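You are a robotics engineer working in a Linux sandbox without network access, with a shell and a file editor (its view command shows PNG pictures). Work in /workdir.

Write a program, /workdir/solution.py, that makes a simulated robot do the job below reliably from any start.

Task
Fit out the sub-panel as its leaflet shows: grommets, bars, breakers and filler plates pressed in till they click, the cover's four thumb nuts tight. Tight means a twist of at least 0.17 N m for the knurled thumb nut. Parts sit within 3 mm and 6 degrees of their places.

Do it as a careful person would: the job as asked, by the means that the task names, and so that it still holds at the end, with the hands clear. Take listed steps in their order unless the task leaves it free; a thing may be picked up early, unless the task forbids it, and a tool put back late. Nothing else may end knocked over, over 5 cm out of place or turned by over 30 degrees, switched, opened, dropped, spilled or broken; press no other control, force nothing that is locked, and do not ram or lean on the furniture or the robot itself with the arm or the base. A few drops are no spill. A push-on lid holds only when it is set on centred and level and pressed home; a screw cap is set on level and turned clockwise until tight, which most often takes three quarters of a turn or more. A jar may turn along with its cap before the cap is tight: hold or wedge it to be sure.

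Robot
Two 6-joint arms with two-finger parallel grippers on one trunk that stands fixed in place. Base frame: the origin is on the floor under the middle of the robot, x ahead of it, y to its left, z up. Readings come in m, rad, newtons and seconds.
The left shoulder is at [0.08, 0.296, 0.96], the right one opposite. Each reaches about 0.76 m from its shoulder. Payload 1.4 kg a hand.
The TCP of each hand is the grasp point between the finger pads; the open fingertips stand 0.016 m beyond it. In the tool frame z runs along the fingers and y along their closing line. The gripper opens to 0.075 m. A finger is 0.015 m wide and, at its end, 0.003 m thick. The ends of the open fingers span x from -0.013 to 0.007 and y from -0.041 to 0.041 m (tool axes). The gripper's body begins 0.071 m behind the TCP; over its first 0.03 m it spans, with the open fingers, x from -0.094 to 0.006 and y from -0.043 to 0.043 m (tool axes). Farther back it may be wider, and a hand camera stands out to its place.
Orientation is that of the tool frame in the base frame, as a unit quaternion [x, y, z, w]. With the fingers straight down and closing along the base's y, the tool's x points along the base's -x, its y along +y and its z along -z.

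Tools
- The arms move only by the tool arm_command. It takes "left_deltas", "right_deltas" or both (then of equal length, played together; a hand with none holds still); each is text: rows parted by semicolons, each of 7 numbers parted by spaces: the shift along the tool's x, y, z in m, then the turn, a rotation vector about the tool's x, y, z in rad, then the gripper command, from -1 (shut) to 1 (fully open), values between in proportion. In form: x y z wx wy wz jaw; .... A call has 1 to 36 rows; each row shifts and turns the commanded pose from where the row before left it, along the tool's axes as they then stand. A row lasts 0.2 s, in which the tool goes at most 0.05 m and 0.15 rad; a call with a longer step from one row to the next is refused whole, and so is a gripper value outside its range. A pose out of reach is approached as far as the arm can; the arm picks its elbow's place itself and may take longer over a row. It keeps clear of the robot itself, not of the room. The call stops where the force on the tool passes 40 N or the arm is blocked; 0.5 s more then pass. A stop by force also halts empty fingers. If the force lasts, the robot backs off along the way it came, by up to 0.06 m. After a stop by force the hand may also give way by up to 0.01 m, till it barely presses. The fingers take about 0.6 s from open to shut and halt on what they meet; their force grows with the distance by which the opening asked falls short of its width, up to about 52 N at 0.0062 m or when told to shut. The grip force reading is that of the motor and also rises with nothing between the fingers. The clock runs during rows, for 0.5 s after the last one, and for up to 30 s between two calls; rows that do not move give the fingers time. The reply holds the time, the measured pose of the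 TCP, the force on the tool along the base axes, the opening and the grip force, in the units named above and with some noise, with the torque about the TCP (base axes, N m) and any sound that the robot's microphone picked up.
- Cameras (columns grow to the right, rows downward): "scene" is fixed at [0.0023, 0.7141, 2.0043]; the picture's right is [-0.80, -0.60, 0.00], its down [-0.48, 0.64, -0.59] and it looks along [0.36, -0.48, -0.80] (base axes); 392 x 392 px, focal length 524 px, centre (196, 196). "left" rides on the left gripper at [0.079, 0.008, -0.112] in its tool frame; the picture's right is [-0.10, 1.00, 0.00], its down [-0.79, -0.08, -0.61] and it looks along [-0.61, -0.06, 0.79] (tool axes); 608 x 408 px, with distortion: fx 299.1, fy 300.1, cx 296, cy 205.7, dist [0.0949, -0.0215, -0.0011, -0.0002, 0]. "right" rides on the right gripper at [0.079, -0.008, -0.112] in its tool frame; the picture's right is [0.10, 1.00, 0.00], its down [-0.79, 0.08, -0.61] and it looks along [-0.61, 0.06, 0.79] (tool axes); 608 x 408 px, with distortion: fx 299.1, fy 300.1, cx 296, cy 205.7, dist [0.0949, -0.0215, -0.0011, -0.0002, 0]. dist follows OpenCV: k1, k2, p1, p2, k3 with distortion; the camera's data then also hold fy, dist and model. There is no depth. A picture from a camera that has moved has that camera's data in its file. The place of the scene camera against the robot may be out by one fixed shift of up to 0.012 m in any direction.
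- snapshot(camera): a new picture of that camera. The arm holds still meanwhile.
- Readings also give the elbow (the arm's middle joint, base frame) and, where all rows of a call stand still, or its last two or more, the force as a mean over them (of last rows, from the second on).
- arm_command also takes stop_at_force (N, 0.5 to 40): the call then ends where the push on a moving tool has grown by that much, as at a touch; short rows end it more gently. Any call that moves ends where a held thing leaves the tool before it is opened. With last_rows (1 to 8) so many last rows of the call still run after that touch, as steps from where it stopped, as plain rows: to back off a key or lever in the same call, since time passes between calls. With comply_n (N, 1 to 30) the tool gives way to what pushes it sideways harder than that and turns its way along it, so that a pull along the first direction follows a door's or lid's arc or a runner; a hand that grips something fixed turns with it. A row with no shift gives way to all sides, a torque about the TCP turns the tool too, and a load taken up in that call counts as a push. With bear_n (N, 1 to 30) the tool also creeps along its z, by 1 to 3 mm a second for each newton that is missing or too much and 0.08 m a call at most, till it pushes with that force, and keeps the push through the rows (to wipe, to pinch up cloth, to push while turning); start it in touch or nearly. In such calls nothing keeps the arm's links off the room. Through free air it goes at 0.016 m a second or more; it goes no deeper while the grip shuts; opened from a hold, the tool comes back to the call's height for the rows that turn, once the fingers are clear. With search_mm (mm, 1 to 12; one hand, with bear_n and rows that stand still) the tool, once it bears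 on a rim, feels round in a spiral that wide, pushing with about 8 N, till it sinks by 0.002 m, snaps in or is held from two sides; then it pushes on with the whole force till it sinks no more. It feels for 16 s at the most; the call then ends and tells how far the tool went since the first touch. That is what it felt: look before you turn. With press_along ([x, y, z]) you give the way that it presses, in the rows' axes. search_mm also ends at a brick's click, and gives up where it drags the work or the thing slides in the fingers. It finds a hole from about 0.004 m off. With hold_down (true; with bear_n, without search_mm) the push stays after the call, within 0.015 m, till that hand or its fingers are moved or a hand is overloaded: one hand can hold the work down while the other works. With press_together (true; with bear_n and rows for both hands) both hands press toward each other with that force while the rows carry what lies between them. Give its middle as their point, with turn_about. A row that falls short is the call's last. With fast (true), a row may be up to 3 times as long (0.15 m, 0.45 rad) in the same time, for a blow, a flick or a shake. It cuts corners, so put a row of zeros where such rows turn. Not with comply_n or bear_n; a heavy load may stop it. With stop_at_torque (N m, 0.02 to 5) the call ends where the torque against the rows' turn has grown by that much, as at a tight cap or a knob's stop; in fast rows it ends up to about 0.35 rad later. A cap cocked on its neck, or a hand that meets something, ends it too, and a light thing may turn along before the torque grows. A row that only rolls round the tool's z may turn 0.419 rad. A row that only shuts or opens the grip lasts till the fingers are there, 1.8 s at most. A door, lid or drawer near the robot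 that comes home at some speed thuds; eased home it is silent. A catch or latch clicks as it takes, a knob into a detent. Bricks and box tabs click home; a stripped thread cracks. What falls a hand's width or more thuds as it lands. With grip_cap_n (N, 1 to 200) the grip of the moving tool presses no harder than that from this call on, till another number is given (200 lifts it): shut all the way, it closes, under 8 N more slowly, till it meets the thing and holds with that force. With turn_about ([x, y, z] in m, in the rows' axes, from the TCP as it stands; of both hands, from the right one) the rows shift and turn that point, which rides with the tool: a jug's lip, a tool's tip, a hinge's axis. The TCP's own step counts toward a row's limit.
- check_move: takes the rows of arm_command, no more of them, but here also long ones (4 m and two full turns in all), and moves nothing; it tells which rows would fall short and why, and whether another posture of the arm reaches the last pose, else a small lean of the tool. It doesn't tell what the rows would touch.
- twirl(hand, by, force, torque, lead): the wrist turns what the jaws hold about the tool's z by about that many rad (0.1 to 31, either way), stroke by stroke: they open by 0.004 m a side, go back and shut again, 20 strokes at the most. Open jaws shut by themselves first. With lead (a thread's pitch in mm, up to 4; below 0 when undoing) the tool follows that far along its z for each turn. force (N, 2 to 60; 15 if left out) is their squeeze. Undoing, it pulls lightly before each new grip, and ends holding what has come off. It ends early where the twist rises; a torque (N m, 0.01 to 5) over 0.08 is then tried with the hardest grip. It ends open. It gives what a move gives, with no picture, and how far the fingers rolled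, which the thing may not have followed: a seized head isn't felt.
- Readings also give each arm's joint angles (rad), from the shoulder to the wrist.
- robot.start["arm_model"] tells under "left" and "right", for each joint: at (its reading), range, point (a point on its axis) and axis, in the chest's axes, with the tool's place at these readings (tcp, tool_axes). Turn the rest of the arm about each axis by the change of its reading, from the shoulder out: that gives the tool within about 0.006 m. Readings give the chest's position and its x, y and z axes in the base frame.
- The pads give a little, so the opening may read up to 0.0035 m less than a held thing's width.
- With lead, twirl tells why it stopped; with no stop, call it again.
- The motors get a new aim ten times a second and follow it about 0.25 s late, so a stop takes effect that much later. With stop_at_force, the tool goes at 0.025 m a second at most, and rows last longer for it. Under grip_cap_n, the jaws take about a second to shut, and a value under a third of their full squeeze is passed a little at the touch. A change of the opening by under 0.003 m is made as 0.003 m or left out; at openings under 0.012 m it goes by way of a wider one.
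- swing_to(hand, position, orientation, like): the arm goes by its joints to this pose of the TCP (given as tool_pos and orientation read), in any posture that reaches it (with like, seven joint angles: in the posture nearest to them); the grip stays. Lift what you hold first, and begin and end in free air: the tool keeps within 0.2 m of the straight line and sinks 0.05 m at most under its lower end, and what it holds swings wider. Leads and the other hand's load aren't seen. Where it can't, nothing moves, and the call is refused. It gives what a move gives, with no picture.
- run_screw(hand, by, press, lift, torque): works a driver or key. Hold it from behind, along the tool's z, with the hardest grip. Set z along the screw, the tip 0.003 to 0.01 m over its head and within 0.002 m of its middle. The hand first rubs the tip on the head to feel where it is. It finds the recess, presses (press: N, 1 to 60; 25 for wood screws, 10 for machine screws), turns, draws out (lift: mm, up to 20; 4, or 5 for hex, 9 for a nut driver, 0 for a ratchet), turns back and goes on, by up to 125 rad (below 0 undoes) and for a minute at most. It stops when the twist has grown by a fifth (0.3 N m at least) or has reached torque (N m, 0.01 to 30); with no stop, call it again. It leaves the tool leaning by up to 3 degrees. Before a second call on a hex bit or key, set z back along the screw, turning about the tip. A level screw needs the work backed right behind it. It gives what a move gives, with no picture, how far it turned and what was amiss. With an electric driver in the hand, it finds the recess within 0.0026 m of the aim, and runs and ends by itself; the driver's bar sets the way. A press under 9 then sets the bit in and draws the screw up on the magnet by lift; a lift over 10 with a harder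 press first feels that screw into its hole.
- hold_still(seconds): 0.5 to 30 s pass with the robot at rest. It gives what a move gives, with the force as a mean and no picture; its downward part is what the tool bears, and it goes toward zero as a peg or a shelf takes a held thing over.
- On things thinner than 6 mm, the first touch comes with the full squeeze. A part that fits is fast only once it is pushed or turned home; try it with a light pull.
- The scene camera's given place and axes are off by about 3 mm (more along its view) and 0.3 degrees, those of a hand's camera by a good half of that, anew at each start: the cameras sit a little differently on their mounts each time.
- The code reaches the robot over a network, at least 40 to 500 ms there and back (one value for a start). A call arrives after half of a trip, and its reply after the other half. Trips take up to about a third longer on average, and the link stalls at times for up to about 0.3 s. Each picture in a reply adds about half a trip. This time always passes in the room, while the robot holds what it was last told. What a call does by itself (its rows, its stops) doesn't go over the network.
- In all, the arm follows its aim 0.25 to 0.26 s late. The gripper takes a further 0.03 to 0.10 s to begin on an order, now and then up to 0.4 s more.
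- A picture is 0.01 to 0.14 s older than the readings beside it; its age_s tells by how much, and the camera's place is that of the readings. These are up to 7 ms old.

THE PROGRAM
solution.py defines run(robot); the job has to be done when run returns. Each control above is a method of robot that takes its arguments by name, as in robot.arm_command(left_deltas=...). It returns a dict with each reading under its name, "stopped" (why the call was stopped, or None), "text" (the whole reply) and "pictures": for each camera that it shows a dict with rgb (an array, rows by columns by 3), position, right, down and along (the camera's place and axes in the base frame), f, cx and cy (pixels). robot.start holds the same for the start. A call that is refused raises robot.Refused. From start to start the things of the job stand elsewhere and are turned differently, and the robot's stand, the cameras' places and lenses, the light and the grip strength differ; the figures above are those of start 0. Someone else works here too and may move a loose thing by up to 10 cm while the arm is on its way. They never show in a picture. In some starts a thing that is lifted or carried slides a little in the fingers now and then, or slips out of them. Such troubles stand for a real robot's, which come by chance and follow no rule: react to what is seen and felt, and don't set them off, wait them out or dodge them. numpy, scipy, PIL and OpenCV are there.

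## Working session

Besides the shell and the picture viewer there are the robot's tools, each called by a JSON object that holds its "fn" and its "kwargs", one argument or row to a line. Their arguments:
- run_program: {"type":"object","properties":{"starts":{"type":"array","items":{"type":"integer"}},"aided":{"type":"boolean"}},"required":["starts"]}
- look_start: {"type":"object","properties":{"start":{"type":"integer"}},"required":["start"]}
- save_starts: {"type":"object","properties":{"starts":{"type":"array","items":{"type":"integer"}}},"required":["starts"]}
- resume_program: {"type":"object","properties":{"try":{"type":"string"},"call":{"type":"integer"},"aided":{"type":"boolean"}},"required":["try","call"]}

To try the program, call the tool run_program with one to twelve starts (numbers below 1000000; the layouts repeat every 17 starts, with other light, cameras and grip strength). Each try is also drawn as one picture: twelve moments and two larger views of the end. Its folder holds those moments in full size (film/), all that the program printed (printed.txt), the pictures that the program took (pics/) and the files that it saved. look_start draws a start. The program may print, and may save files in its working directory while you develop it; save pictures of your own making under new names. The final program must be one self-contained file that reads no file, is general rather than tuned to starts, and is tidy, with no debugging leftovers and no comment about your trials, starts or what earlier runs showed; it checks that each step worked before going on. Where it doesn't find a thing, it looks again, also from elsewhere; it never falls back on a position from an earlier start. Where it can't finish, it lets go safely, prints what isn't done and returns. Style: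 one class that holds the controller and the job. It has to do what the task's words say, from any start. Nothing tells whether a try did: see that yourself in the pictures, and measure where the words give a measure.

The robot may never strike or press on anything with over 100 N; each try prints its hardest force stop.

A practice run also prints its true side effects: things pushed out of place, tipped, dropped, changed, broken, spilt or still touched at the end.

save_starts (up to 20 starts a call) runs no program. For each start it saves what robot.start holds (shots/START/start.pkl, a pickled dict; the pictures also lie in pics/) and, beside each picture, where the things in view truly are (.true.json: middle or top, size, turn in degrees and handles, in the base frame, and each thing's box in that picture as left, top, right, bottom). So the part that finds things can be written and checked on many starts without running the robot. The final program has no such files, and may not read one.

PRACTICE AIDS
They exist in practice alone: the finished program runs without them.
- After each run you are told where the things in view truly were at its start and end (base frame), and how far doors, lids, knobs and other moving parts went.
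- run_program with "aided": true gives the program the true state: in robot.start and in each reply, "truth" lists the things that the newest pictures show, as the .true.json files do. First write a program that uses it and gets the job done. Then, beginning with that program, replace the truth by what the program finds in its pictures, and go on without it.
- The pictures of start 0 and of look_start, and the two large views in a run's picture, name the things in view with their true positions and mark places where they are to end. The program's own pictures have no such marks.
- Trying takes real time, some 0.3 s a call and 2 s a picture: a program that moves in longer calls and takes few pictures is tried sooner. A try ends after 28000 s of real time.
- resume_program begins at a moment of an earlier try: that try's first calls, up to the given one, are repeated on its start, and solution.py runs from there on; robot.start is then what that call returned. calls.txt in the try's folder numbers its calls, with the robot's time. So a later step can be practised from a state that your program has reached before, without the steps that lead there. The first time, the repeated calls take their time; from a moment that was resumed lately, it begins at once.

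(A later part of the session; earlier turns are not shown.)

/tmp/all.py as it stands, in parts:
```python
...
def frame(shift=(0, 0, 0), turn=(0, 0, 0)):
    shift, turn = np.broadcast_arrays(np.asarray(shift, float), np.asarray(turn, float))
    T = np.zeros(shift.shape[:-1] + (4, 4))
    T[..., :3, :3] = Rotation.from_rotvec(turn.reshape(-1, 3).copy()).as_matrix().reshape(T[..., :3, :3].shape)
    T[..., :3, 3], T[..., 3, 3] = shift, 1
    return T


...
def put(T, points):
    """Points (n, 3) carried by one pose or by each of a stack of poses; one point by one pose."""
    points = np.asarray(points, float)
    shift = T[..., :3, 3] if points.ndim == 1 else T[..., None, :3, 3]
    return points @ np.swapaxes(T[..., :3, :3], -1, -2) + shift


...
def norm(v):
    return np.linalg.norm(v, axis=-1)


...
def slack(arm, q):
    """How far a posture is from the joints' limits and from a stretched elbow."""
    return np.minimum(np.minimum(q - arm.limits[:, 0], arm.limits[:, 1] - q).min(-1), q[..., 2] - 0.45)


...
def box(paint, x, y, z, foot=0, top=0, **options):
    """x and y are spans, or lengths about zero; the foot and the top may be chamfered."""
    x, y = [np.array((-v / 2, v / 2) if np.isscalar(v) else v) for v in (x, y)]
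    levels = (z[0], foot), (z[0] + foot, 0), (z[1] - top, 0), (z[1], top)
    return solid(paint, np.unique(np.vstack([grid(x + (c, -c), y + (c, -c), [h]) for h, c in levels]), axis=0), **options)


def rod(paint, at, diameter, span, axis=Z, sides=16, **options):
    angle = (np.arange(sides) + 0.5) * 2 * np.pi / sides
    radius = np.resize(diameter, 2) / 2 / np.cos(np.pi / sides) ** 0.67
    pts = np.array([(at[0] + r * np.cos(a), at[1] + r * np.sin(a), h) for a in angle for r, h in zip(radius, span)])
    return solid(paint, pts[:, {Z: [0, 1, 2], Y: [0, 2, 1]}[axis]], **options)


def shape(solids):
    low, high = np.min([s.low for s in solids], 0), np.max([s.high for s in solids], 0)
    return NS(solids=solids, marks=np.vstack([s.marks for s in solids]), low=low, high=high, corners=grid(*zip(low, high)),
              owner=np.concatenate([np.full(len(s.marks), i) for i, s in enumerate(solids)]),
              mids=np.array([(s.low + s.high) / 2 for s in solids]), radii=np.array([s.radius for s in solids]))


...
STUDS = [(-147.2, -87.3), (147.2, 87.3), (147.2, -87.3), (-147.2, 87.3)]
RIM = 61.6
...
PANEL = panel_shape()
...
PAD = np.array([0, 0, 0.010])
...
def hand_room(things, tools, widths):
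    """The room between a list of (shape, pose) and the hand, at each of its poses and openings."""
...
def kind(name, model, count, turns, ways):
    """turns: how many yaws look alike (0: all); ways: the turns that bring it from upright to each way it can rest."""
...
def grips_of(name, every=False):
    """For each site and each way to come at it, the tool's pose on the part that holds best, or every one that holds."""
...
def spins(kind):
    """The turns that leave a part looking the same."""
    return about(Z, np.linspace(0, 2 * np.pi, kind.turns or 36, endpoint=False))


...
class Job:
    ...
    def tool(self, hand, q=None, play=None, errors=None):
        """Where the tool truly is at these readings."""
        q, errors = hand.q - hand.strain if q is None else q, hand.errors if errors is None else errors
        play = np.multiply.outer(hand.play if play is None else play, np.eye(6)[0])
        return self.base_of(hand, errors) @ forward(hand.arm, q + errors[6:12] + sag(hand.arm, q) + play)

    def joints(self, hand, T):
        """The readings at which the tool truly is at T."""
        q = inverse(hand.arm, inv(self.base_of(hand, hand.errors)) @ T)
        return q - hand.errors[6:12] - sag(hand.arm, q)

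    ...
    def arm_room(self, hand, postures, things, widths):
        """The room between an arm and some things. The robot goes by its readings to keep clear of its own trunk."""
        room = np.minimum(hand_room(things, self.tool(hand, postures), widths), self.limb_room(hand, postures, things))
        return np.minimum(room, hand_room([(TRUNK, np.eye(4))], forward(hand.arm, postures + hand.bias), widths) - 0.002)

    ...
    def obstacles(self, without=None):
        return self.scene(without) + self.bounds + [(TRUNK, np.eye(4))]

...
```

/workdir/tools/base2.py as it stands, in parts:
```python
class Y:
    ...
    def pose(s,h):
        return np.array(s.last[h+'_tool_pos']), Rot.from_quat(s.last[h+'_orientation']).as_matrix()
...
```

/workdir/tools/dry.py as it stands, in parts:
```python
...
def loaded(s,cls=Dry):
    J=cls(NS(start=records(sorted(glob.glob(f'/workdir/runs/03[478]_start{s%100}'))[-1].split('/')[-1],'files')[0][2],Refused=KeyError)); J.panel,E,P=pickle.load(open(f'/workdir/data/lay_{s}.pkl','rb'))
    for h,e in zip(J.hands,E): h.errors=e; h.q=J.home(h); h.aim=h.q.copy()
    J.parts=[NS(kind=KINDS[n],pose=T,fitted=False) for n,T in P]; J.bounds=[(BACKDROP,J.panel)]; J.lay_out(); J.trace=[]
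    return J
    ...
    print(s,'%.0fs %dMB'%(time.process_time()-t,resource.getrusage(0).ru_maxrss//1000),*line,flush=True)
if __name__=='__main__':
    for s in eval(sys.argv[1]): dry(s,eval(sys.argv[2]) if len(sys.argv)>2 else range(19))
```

View /tmp/m.png

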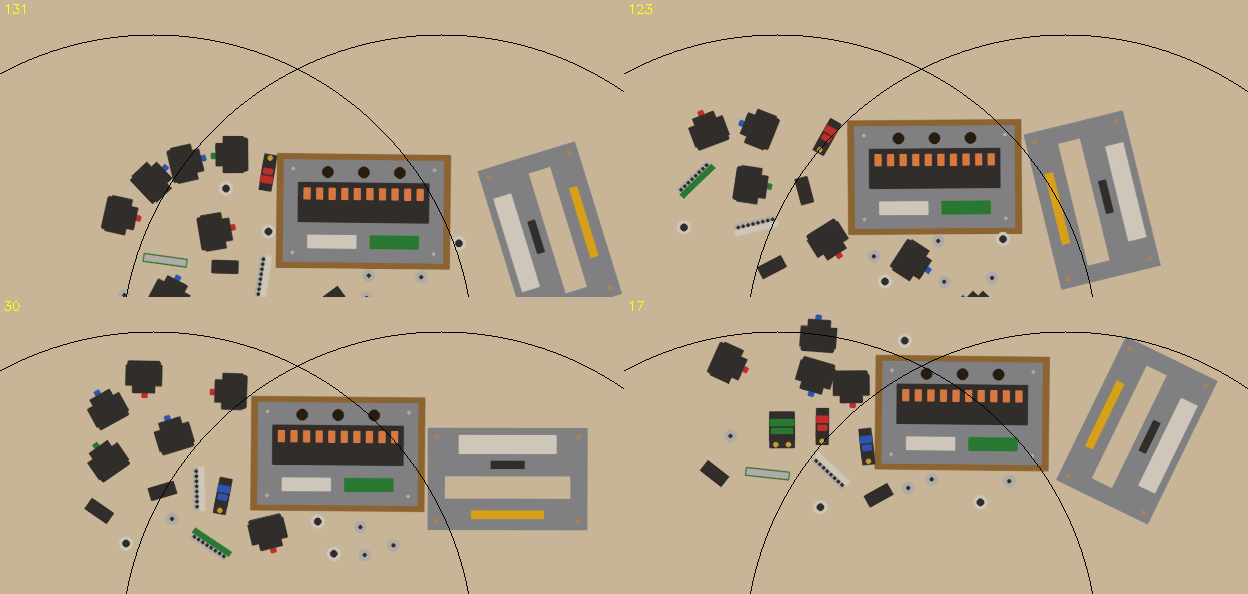

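```bash
cd /workdir/tools; cat > p5.py <<'E'
from dry import *
PANELW=shape([box('steel',330,210,(-3,RIM)),PANEL.solids[1]]+[rod('metal',at,5,(RIM,RIM+18.2)) for at in STUDS])
def why(J,p,spare=0.007):
    g=grips_of(p.kind.name,True); poses=p.pose@spins(p.kind)
    th=[(PANELW,J.panel) if m is PANEL else (m,T) for m,T in J.obstacles(p)]
    for rx,rz in [(0,0),(.2,0),(.4,0),(0,.25),(0,.5),(.2,.25),(.4,.5)]:
      best=(-9,)
      for sx,sz in {(rx,rz),(-rx,rz),(rx,-rz),(-rx,-rz)}:
        for h in J.hands:
            tools=(poses[:,None]@g.tool@frame(PAD,(sx,0,sz))@frame(-PAD)).reshape(-1,4,4); q=J.joints(h,tools); sl=slack(h.arm,q); ok=np.flatnonzero((sl>0.03)&(tools[:,Z,Z]<-0.3))
            if not len(ok): continue
            w=np.tile(g.width,len(poses))[ok]+spare+0.01*(rx+rz)*(p.kind.turns>0)
            r=hand_room(th[:1],tools[ok],w); ok,w=ok[r>0.0005],w[r>0.0005]
            if not len(ok): continue
            r=J.arm_room(h,q[ok],th[1:],w); k=r.argmax(); i=ok[k]
            if r[k]>best[0]: best=(r[k],h.name,'room %.1f slack %.2f lean %.0f head %.0f xhead %.0f w %.0f n %d'%(r[k]*1000,sl[i],np.degrees(np.arccos(-tools[i,Z,Z])),np.degrees(np.arctan2(tools[i,Y,Z],tools[i,X,Z])),np.degrees(np.arctan2(tools[i,Y,X],tools[i,X,X])),w[k]*1000,(r>0.001).sum()))
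      print('  ',rx,rz,*best[1:])
if __name__=='__main__':
  for s,x,y in eval(sys.argv[1]):
    J=loaded(s); p=min(J.parts,key=lambda p:norm(put(p.pose,p.kind.middle)[:2]-(x,y))); print(s,p.kind.name,put(p.pose,p.kind.middle).round(3))
    J.parts=[p]; why(J,p)
E
./par p5.py "[(131,.22,.07),(131,.18,-.14),(131,.22,-.26),(123,.255,.017)]" "[(131,.23,-.15),(131,.18,-.07),(30,.604,.148)]"
```

```text
131 neutral bar [0.224 0.073 0.748]
   0 0 right room -3.4 slack 0.17 lean 24 head 172 xhead -8 w 29 n 0
   0.2 0 right room 5.0 slack 0.06 lean 32 head -166 xhead -8 w 31 n 27
   0.4 0 left room 14.9 slack 0.88 lean 33 head -142 xhead 172 w 33 n 83
   0 0.25 left room 6.3 slack 0.87 lean 0 head 25 xhead -174 w 32 n 75
   0 0.5 left room 8.9 slack 0.89 lean 6 head 172 xhead -160 w 34 n 113
   0.2 0.25 left room 12.8 slack 0.90 lean 25 head -161 xhead -173 w 34 n 253
   0.4 0.5 left room 18.5 slack 0.77 lean 28 head -136 xhead -157 w 38 n 166
131 thumb nut [ 0.18  -0.143  0.748]
   0 0 left room -14.2 slack 0.53 lean 0 head -30 xhead 150 w 31 n 0
   0.2 0 right room -7.7 slack 0.29 lean 21 head 133 xhead 100 w 31 n 0
   0.4 0 left room 0.6 slack 0.80 lean 29 head -144 xhead 90 w 31 n 0
   0 0.25 left room -3.3 slack 0.88 lean 54 head -110 xhead 93 w 31 n 0
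   0 0.5 left room -1.1 slack 1.01 lean 36 head -120 xhead 94 w 31 n 0
   0.2 0.25 left room -2.6 slack 0.99 lean 39 head -118 xhead 97 w 31 n 0
   0.4 0.5 left room 0.9 slack 0.63 lean 22 head -150 xhead 92 w 31 n 0
131 thumb nut [ 0.224 -0.257  0.748]
   0 0 right room -1.0 slack 0.22 lean 48 head 80 xhead -100 w 31 n 0
   0.2 0 right room -1.2 slack 0.32 lean 32 head 78 xhead 100 w 31 n 0
   0.4 0 right room -5.5 slack 0.44 lean 37 head 80 xhead 120 w 31 n 0
   0 0.25 right room 0.1 slack 0.15 lean 18 head -70 xhead 95 w 31 n 0
   0 0.5 right room -0.3 slack 0.24 lean 18 head 70 xhead 100 w 31 n 0
   0.2 0.25 left room -0.6 slack 0.34 lean 25 head -72 xhead 96 w 31 n 0
   0.4 0.5 right room 0.5 slack 0.11 lean 46 head 81 xhead -88 w 31 n 0
123 15 A breaker [0.254 0.016 0.752]
   0 0 left room 4.5 slack 0.08 lean 6 head 57 xhead -123 w 53 n 4
   0.2 0 right room 8.3 slack 0.77 lean 11 head -33 xhead -123 w 55 n 5
   0.4 0 left room 11.8 slack 0.36 lean 26 head 173 xhead 57 w 21 n 17
   0 0.25 right room 10.3 slack 0.95 lean 6 head 57 xhead -109 w 55 n 19
   0 0.5 left room 18.5 slack 0.92 lean 12 head -123 xhead 86 w 22 n 80
   0.2 0.25 right room 14.7 slack 0.94 lean 12 head 125 xhead -109 w 22 n 30
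   0.4 0.5 right room 18.5 slack 0.49 lean 41 head 91 xhead -85 w 26 n 92
131 thumb nut [ 0.227 -0.147  0.748]
   0 0 left room -5.0 slack 0.91 lean 48 head -80 xhead 100 w 31 n 0
   0.2 0 right room -3.6 slack 0.08 lean 38 head 71 xhead -90 w 31 n 0
   0.4 0 left room -7.2 slack 0.85 lean 52 head -80 xhead 70 w 31 n 0
   0 0.25 right room -1.1 slack 0.26 lean 24 head 70 xhead -94 w 31 n 0
   0 0.5 left room -0.9 slack 1.03 lean 18 head -60 xhead 90 w 31 n 0
   0.2 0.25 right room -1.6 slack 0.33 lean 20 head 65 xhead -95 w 31 n 0
   0.4 0.5 left room -2.4 slack 1.28 lean 28 head -68 xhead 91 w 31 n 0
131 filler plate [ 0.178 -0.068  0.75 ]
   0 0 left room -15.9 slack 0.56 lean 6 head 126 xhead 126 w 18 n 0
   0.2 0 left room -10.6 slack 0.83 lean 11 head -144 xhead 126 w 20 n 0
   0.4 0 right room -10.7 slack 0.11 lean 24 head -130 xhead 126 w 22 n 0
   0 0.25 left room -12.8 slack 0.59 lean 6 head 126 xhead 141 w 21 n 0
   0 0.5 right room -2.8 slack 0.61 lean 36 head 126 xhead -88 w 23 n 0
   0.2 0.25 right room -8.7 slack 0.32 lean 53 head 112 xhead -78 w 23 n 0
   0.4 0.5 left room -0.4 slack 0.89 lean 22 head -144 xhead 98 w 27 n 0
30 20 A breaker [0.604 0.145 0.752]
   0 0 left room -0.3 slack 1.07 lean 54 head -2 xhead 178 w 57 n 0
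   0.2 0 left room 18.5 slack 0.37 lean 38 head -73 xhead -92 w 19 n 168
   0.4 0 left room 18.5 slack 0.80 lean 52 head -62 xhead 88 w 21 n 60
   0 0.25 left room 3.5 slack 0.62 lean 30 head -2 xhead -166 w 75 n 2
   0 0.5 left room 3.6 slack 0.47 lean 18 head -2 xhead -152 w 77 n 5
   0.2 0.25 left room 18.5 slack 0.39 lean 39 head -74 xhead -109 w 22 n 173
   0.4 0.5 left room 18.5 slack 0.49 lean 57 head -66 xhead 53 w 26 n 32
```

```bash
cd /workdir; for f in runs/03[2-8]_*/log.txt; do n=$(grep -c "closed" $f); grep -H "reply:.*left the tool\|has left the fingers" $f | cut -c1-150; done; echo; for f in runs/03[278]_*/log.txt; do echo -n "${f:5:11} closed=$(grep -c '  closed' $f) missed=$(grep -c 'fingers missed' $f) noshow=$(grep -c 'not show in the f' $f); "; done; echo; tools/sg 038_start29 5,13; tools/sg 038_start33 0,1,3;  tools/sg 038_start35 7,13; tools/sg 038_start39 5,7,14; tools/sg 038_start32 2,5
```

```text
runs/032_start10/log.txt:[1101 2366]    reply: stopped in row 13 (left hand): the held thing left the tool; the comma  ['stops so far']
runs/032_start11/log.txt:[261 417]    reply: stopped in row 7 (left hand): the held thing left the tool; the comman  
runs/032_start11/log.txt:[571 927]    reply: stopped in row 1 (right hand): the held thing left the tool; the comma thud 
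runs/032_start8/log.txt:[1482 2957]    reply: stopped in row 18 (right hand): the held thing left the tool; the comm  ['stops so far']
runs/032_start8/log.txt:[1634 3351]    reply: stopped in row 10 (left hand): the held thing left the tool; the comma  ['stops so far']
runs/037_start32/log.txt:[1739 3283]    reply: stopped in row 5 (left hand): the held thing left the tool; the comman  
runs/037_start39/log.txt:[1017 2118]    reply: stopped in row 16 (left hand): the held thing left the tool; the comma  
runs/038_start31/log.txt:[609 1603]    reply: stopped in row 8 (left hand): the held thing left the tool; the comman  
runs/038_start35/log.txt:[1015 2352]    reply: stopped in row 9 (left hand): the held thing left the tool; the comman  
runs/038_start39/log.txt:[1077 2349]    reply: stopped in row 10 (right hand): the held thing left the tool; the comm  

032_start10 closed=39 missed=0 noshow=0; 032_start11 closed=25 missed=1 noshow=0; 032_start6/ closed=31 missed=1 noshow=0; 032_start8/ closed=33 missed=4 noshow=0; 037_start29 closed=27 missed=0 noshow=0; 037_start30 closed=28 missed=1 noshow=0; 037_start31 closed=18 missed=1 noshow=0; 037_start32 closed=30 missed=7 noshow=0; 037_start33 closed=4 missed=0 noshow=1; 037_start35 closed=17 missed=0 noshow=0; 037_start36 closed=31 missed=3 noshow=1; 037_start39 closed=19 missed=1 noshow=0; 038_start23 closed=24 missed=1 noshow=0; 038_start29 closed=31 missed=1 noshow=2; 038_start31 closed=21 missed=0 noshow=0; 038_start32 closed=28 missed=1 noshow=0; 038_start33 closed=33 missed=1 noshow=2; 038_start35 closed=35 missed=1 noshow=0; 038_start36 closed=28 missed=0 noshow=0; 038_start39 closed=32 missed=0 noshow=0; 
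323 pick 30 A left d1 v0.39 >hand over (.449 .37) | closed 0.0/50.0 | FORGET 30 A (.45 .372) v44
332 SETBACK slots 1 and 2 the fingers missed the part | SEARCH 3 | found 30 A (.377 .391) 0.54 70982
338 pick 30 A left d1 v0.37 >hand over (.377 .391)
350 hand over left d1 v0.44 | seat right d0 v0.97 | ends [80, 16] | ends [83, 19] | dn -0.3 0.5 -0.7 | click20
401 pick 20 A left d0 v0.33 >seat (.601 .069)
804 pick nut left d0 v1.01 >seat (.315 -.076) | seat left d0 v1.00
816 SETBACK stud 1 the part does not show in the fingers | seat left d0 v1.00
818 SETBACK stud 1 the part does not show in the fingers
824 pick nut left d0 v1.00 >seat (.281 -.051) | seat left d0 v1.00 | dn -0.2 0.5 1.8 | arc left 240 lean 6 | wound 6.1 True
962 pick nut right d0 v0.97 >seat (.306 .038)
found 20 A (.544 .217) 0.57 1680
49 pick grommet left d0 v0.79 >seat (.26 -.082) | closed 0.0/27.0 | FORGET grommet (.259 -.081) v20
62 SETBACK hole 1 the fingers missed the part | SEARCH 3 | found grommet (.235 -.157) 0.83 8773
69 pick grommet left d0 v0.63 >seat (.235 -.157) | seat left d0 v0.86 | dn -0.0 -0.2 0.4 | click25
121 pick grommet right d1 v0.17 >stand (.281 .091)
121 pick grommet right d1 v0.17 >stand (.281 .091) | seat right d0 v0.40 | T-7 | dn -0.7 0.8 1.0 | dn -0.7 1.9 1.0 | dn 0.1 0.4 1.2
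198 FAILED hole 2 | seat right d0 v0.12 | dn -0.8 0.7 1.5 | dn -1.3 1.4 1.1 | dn 0.5 -1.5 7.2
257 FAILED hole 2
266 pick grommet right d0 v0.49 >seat (.22 -.069) | seat right d0 v0.85 | dn 0.0 -0.3 1.2 | click14
307 pick grommet right d1 v0.15 >stand (.282 .024)
349 pick neutral bar left d2 v0.18 >hand over (.216 .265)
358 hand over left d2 v0.25
378 hand over right d1 v0.42 | seat left d0 v0.89
395 SETBACK the white seat the part does not show in the fingers | seat left d0 v0.89
399 SETBACK the white seat the part does not show in the fingers
405 pick neutral bar right d0 v0.94 >seat (.244 -.052) | seat right d0 v0.98 | dn 0.9 0.7 2.1 | click20
435 pick ground bar left d1 v0.37 >hand over (.389 .393)
391 pick 20 A left d2 v0.14 >hand over (.641 .298) | closed 0.0/65.0 | FORGET 20 A (.644 .298) v54
400 SETBACK slot 5 the fingers missed the part | SEARCH 3 | found 20 A (.701 .333) 0.60 11019
406 pick 20 A left d2 v0.11 >hand over (.701 .333)
418 hand over left d2 v0.16
430 hand over right d1 v0.30 | seat left d0 v0.80 | ends [36, 26] | ends [33, 29] | dn -0.4 0.5 0.9 | click20
473 pick 20 A left d2 v0.00 >hand over (.712 .132)
876 pick nut left d0 v0.97 >seat (.504 .358) | seat left d0 v0.98 | dn -0.7 0.5 6.5 | arc left 228 lean 12
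1006 SETBACK stud 1 the nut is not between the fingers | arc left 228 lean 12 | wound 6.4 True
1022 pick nut right d0 v0.86 >seat (.412 -.079)
232 pick 30 A left d1 v0.35 >hand over (.502 .261)
251 hand over left d1 v0.39
262 SETBACK slots 1 and 2 the other hand missed the part
262 hand over left d1 v0.39 | seat right d0 v0.95 | ends [73, 25] | ends [76, 26] | dn -1.3 0.4 -0.1 | click20
316 pick 20 A left d1 v0.17 >hand over (.379 .341)
374 pick 20 A left d1 v0.26 >hand over (.557 .164)
389 hand over left d1 v0.40 | seat right d0 v0.97 | ends [6, 43]
408 SETBACK slot 5 the is held end for end
408 stand right d1 v0.32
414 pick 20 A right d0 v0.55 >seat (.32 -.168) | seat right d0 v0.85 | ends [59, 16] | ends [56, 11] | dn 0.1 0.5 -0.4 | click20
445 pick 20 A left d2 v0.04 >stand (.652 .228)
wound 6.1 True
892 pick nut right d0 v0.94 >seat (.304 -.024) | seat right d0 v0.97 | dn -0.0 -1.1 7.7
927 SETBACK stud 2 row 1 (row 1: the arm can't take that pose from this posture; short by 0.0 m and 0.052 rad)
928 pick nut right d0 v0.92 >seat (.603 -.283) | seat right d0 v0.96 | dn 0.5 -0.9 8.0 | arc right 129 lean 36 | wound 6.4 True
1090 pick nut right d0 v1.01 >seat (.418 -.333)
146 SETBACK hole 3 no grommet within reach | SEARCH 8 | found grommet (.569 .175) 0.81 1180
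165 pick grommet left d1 v0.27 >seat (.569 .175) | FORGET grommet (.569 .175) v40 | SEARCH 2 | found grommet (.57 .177) 0.71 2300
172 pick grommet left d0 v0.40 >seat (.57 .177) | seat left d0 v0.85 | dn -0.1 -0.0 0.1 | click14
212 pick neutral bar left d0 v1.00 >seat (.308 .283)
294 pick 30 A left d0 v0.77 >seat (.418 .367) | closed 50.6/44.6 | FORGET 30 A (.419 .367) v57
304 SETBACK slots 1 and 2 the fingers missed the part | SEARCH 3 | found 30 A (.418 .367) 0.52 22183
310 pick 30 A left d0 v0.76 >seat (.418 .367) | seat left d0 v0.99 | ends [88, -14] | ends [97, -11] | dn -0.4 0.2 -0.6 | click20
341 pick 20 A left d0 v0.41 >seat (.503 .428)
```

```bash
cd /workdir; tools/seg 037_start39 975 1022 | cut -c1-170 | tail -32; echo; tools/seg 037_start39 735 770 | cut -c1-150 | grep -v "settle\|panel\|travel" | head -30; echo;  tools/seg 037_start32 1730 1742 | cut -c1-150 | grep -v "settle\|panel"
```

```text
1000 travel left way 1 room 8 ends [16. 16.]
1002 view 127 search
1002 travel left way 1 room 8 ends [16. 16.]
1004 panel 0.53 259 [0.1 -1.9 2.3 -23.8 -0.9 -9.3] [0. -1.9 2.1 -23.6 -1. -8.9]
1004 view 128 search
1004 travel left way 1 room 8 ends [16. 16.]
1005 travel right way 1 room 8 ends [16. 16.]
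1007 view 129 search
1007 travel right way 3 room 8 ends [16. 16.]
1009 view 130 search
1009 found ground bar [0.297 0.127 0.751] 0.59 5324
1009 SETBACK slot 6 no 20 A breaker within reach
1009 SEARCH 12 None ['20 A breaker', '15 A breaker']
1009 travel right way 1 room 8 ends [16. 16.]
1011 view 131 search
1011 travel right way 1 room 2 ends [16. 16.]
1012 travel left way 1 room 8 ends [16. 16.]
1014 view 132 search
1014 travel left way 1 room 8 ends [16. 16.]
1016 panel 0.58 329 [0.9 1.1 -1.2 11.1 -11.4 -6.] [0.9 1.2 -1.1 10.9 -11.5 -5.9]
1016 view 133 search
1016 travel left way 1 room 6 ends [16. 16.]
1017 reply: stopped in row 16 (left hand): the held thing left the tool; the comma 
1017 SETBACK slot 6 stopped in row 16 (left hand): the held thing left the tool; the commanded pose is now the measured one
1018 regain [-1. -17. -3. -4. 0. 3.] None
1018 SETBACK slot 6 no 20 A breaker within reach
1018 SEARCH 12 None ['cover', '20 A breaker', '15 A breaker', 'ground bar', 'filler plate', 'thumb nut']
1018 travel left way 1 room 8 ends [16. 16.]
1020 view 134 search
1020 travel left way 1 room 8 ends [16. 16.]
1022 view 135 search
1022 travel left way 1 room 8 ends [16. 16.]

735 view 87 pick
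735 FORGET ground bar [0.269 0.159 0.751]
735 SEARCH 2 [0.26916744 0.1587696 0.751] ['ground bar']
737 view 88 search
739 view 89 search
739 found ground bar [0.306 0.138 0.751] 0.79 13271
739 pick ground bar right depth 0 value 0.89 then seat [0.306 0.138 0.751]
741 view 90 pick
741 FORGET ground bar [0.306 0.138 0.751]
741 SEARCH 2 [0.30575314 0.13809993 0.751] ['ground bar']
743 view 91 search
745 view 92 search
745 found ground bar [0.306 0.138 0.748] 0.41 2424
745 pick ground bar right depth 1 value 0.27 then hand over [0.306 0.138 0.748]
747 view 93 pick
747 recheck 15 A breaker 0.60 135/866 [-0.8 -0.2 -0.2] [-0. 0. -6.]
747 recheck filler plate 0.61 223/526 [1.8 2.8 -0.2] [-0. 0. -11.]
747 recheck ground bar 0.44 166/836 [-0.7 -5.3 0.2] [0. -0. -1.]
747 identify ground bar [-592. 0.]
763 closed 15.1 of 22.0 52.7
765 FORGET ground bar [0.305 0.132 0.748]
765 SETBACK the green seat the fingers missed the part
765 SEARCH 3 [0.30558055 0.13756681 0.748] ['ground bar']
767 view 94 search
769 view 95 search
770 reply: ['right hand out of reach, approached as far as the arm can']
770 SETBACK the green seat row 10 (row 10: the arm would meet the other arm; short by 0.004 m and 0.017 rad)
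770 RESULT 4 ground bar the green seat False tries 7 cpu 30

1730 travel left way 1 room 6 ends [16. 16.]
1732 view 205 pick
1732 recheck 15 A breaker 0.51 197/866 [-0. -0.8 -0.4] [-0. -0. -2.]
1732 identify 15 A breaker [-223. -385. 0. -205.]
1732 travel left way 1 room 7 ends [16. 16.]
1736 closed 48.3 of 50.0 55.8
1738 view 206 held
1738 held 0.30 108 [-0.1 -0.1 2.5 -0.1 29.9 3.8]
1738 held 0.34 104 [-0.9 -0.1 3.9 0.5 47.4 3.3]
1738 hand over left depth 1 value 0.28
1738 travel left way 1 room 1 ends [13. 16.]
1739 reply: stopped in row 5 (left hand): the held thing left the tool; the comman 
1739 SETBACK slot 7 stopped in row 5 (left hand): the held thing left the tool; the commanded pose is now the measured one
1740 regain [1. -13. -7. 2. 9. -1.] None
1740 FORGET 15 A breaker [0.376 0.25 0.779]
1740 SEARCH 3 [0.36827833 0.30223118 0.86280577] ['15 A breaker']
1740 travel left way 1 room 8 ends [16. 16.]
1742 view 207 search
1742 travel left way 1 room 8 ends [16. 16.]
```

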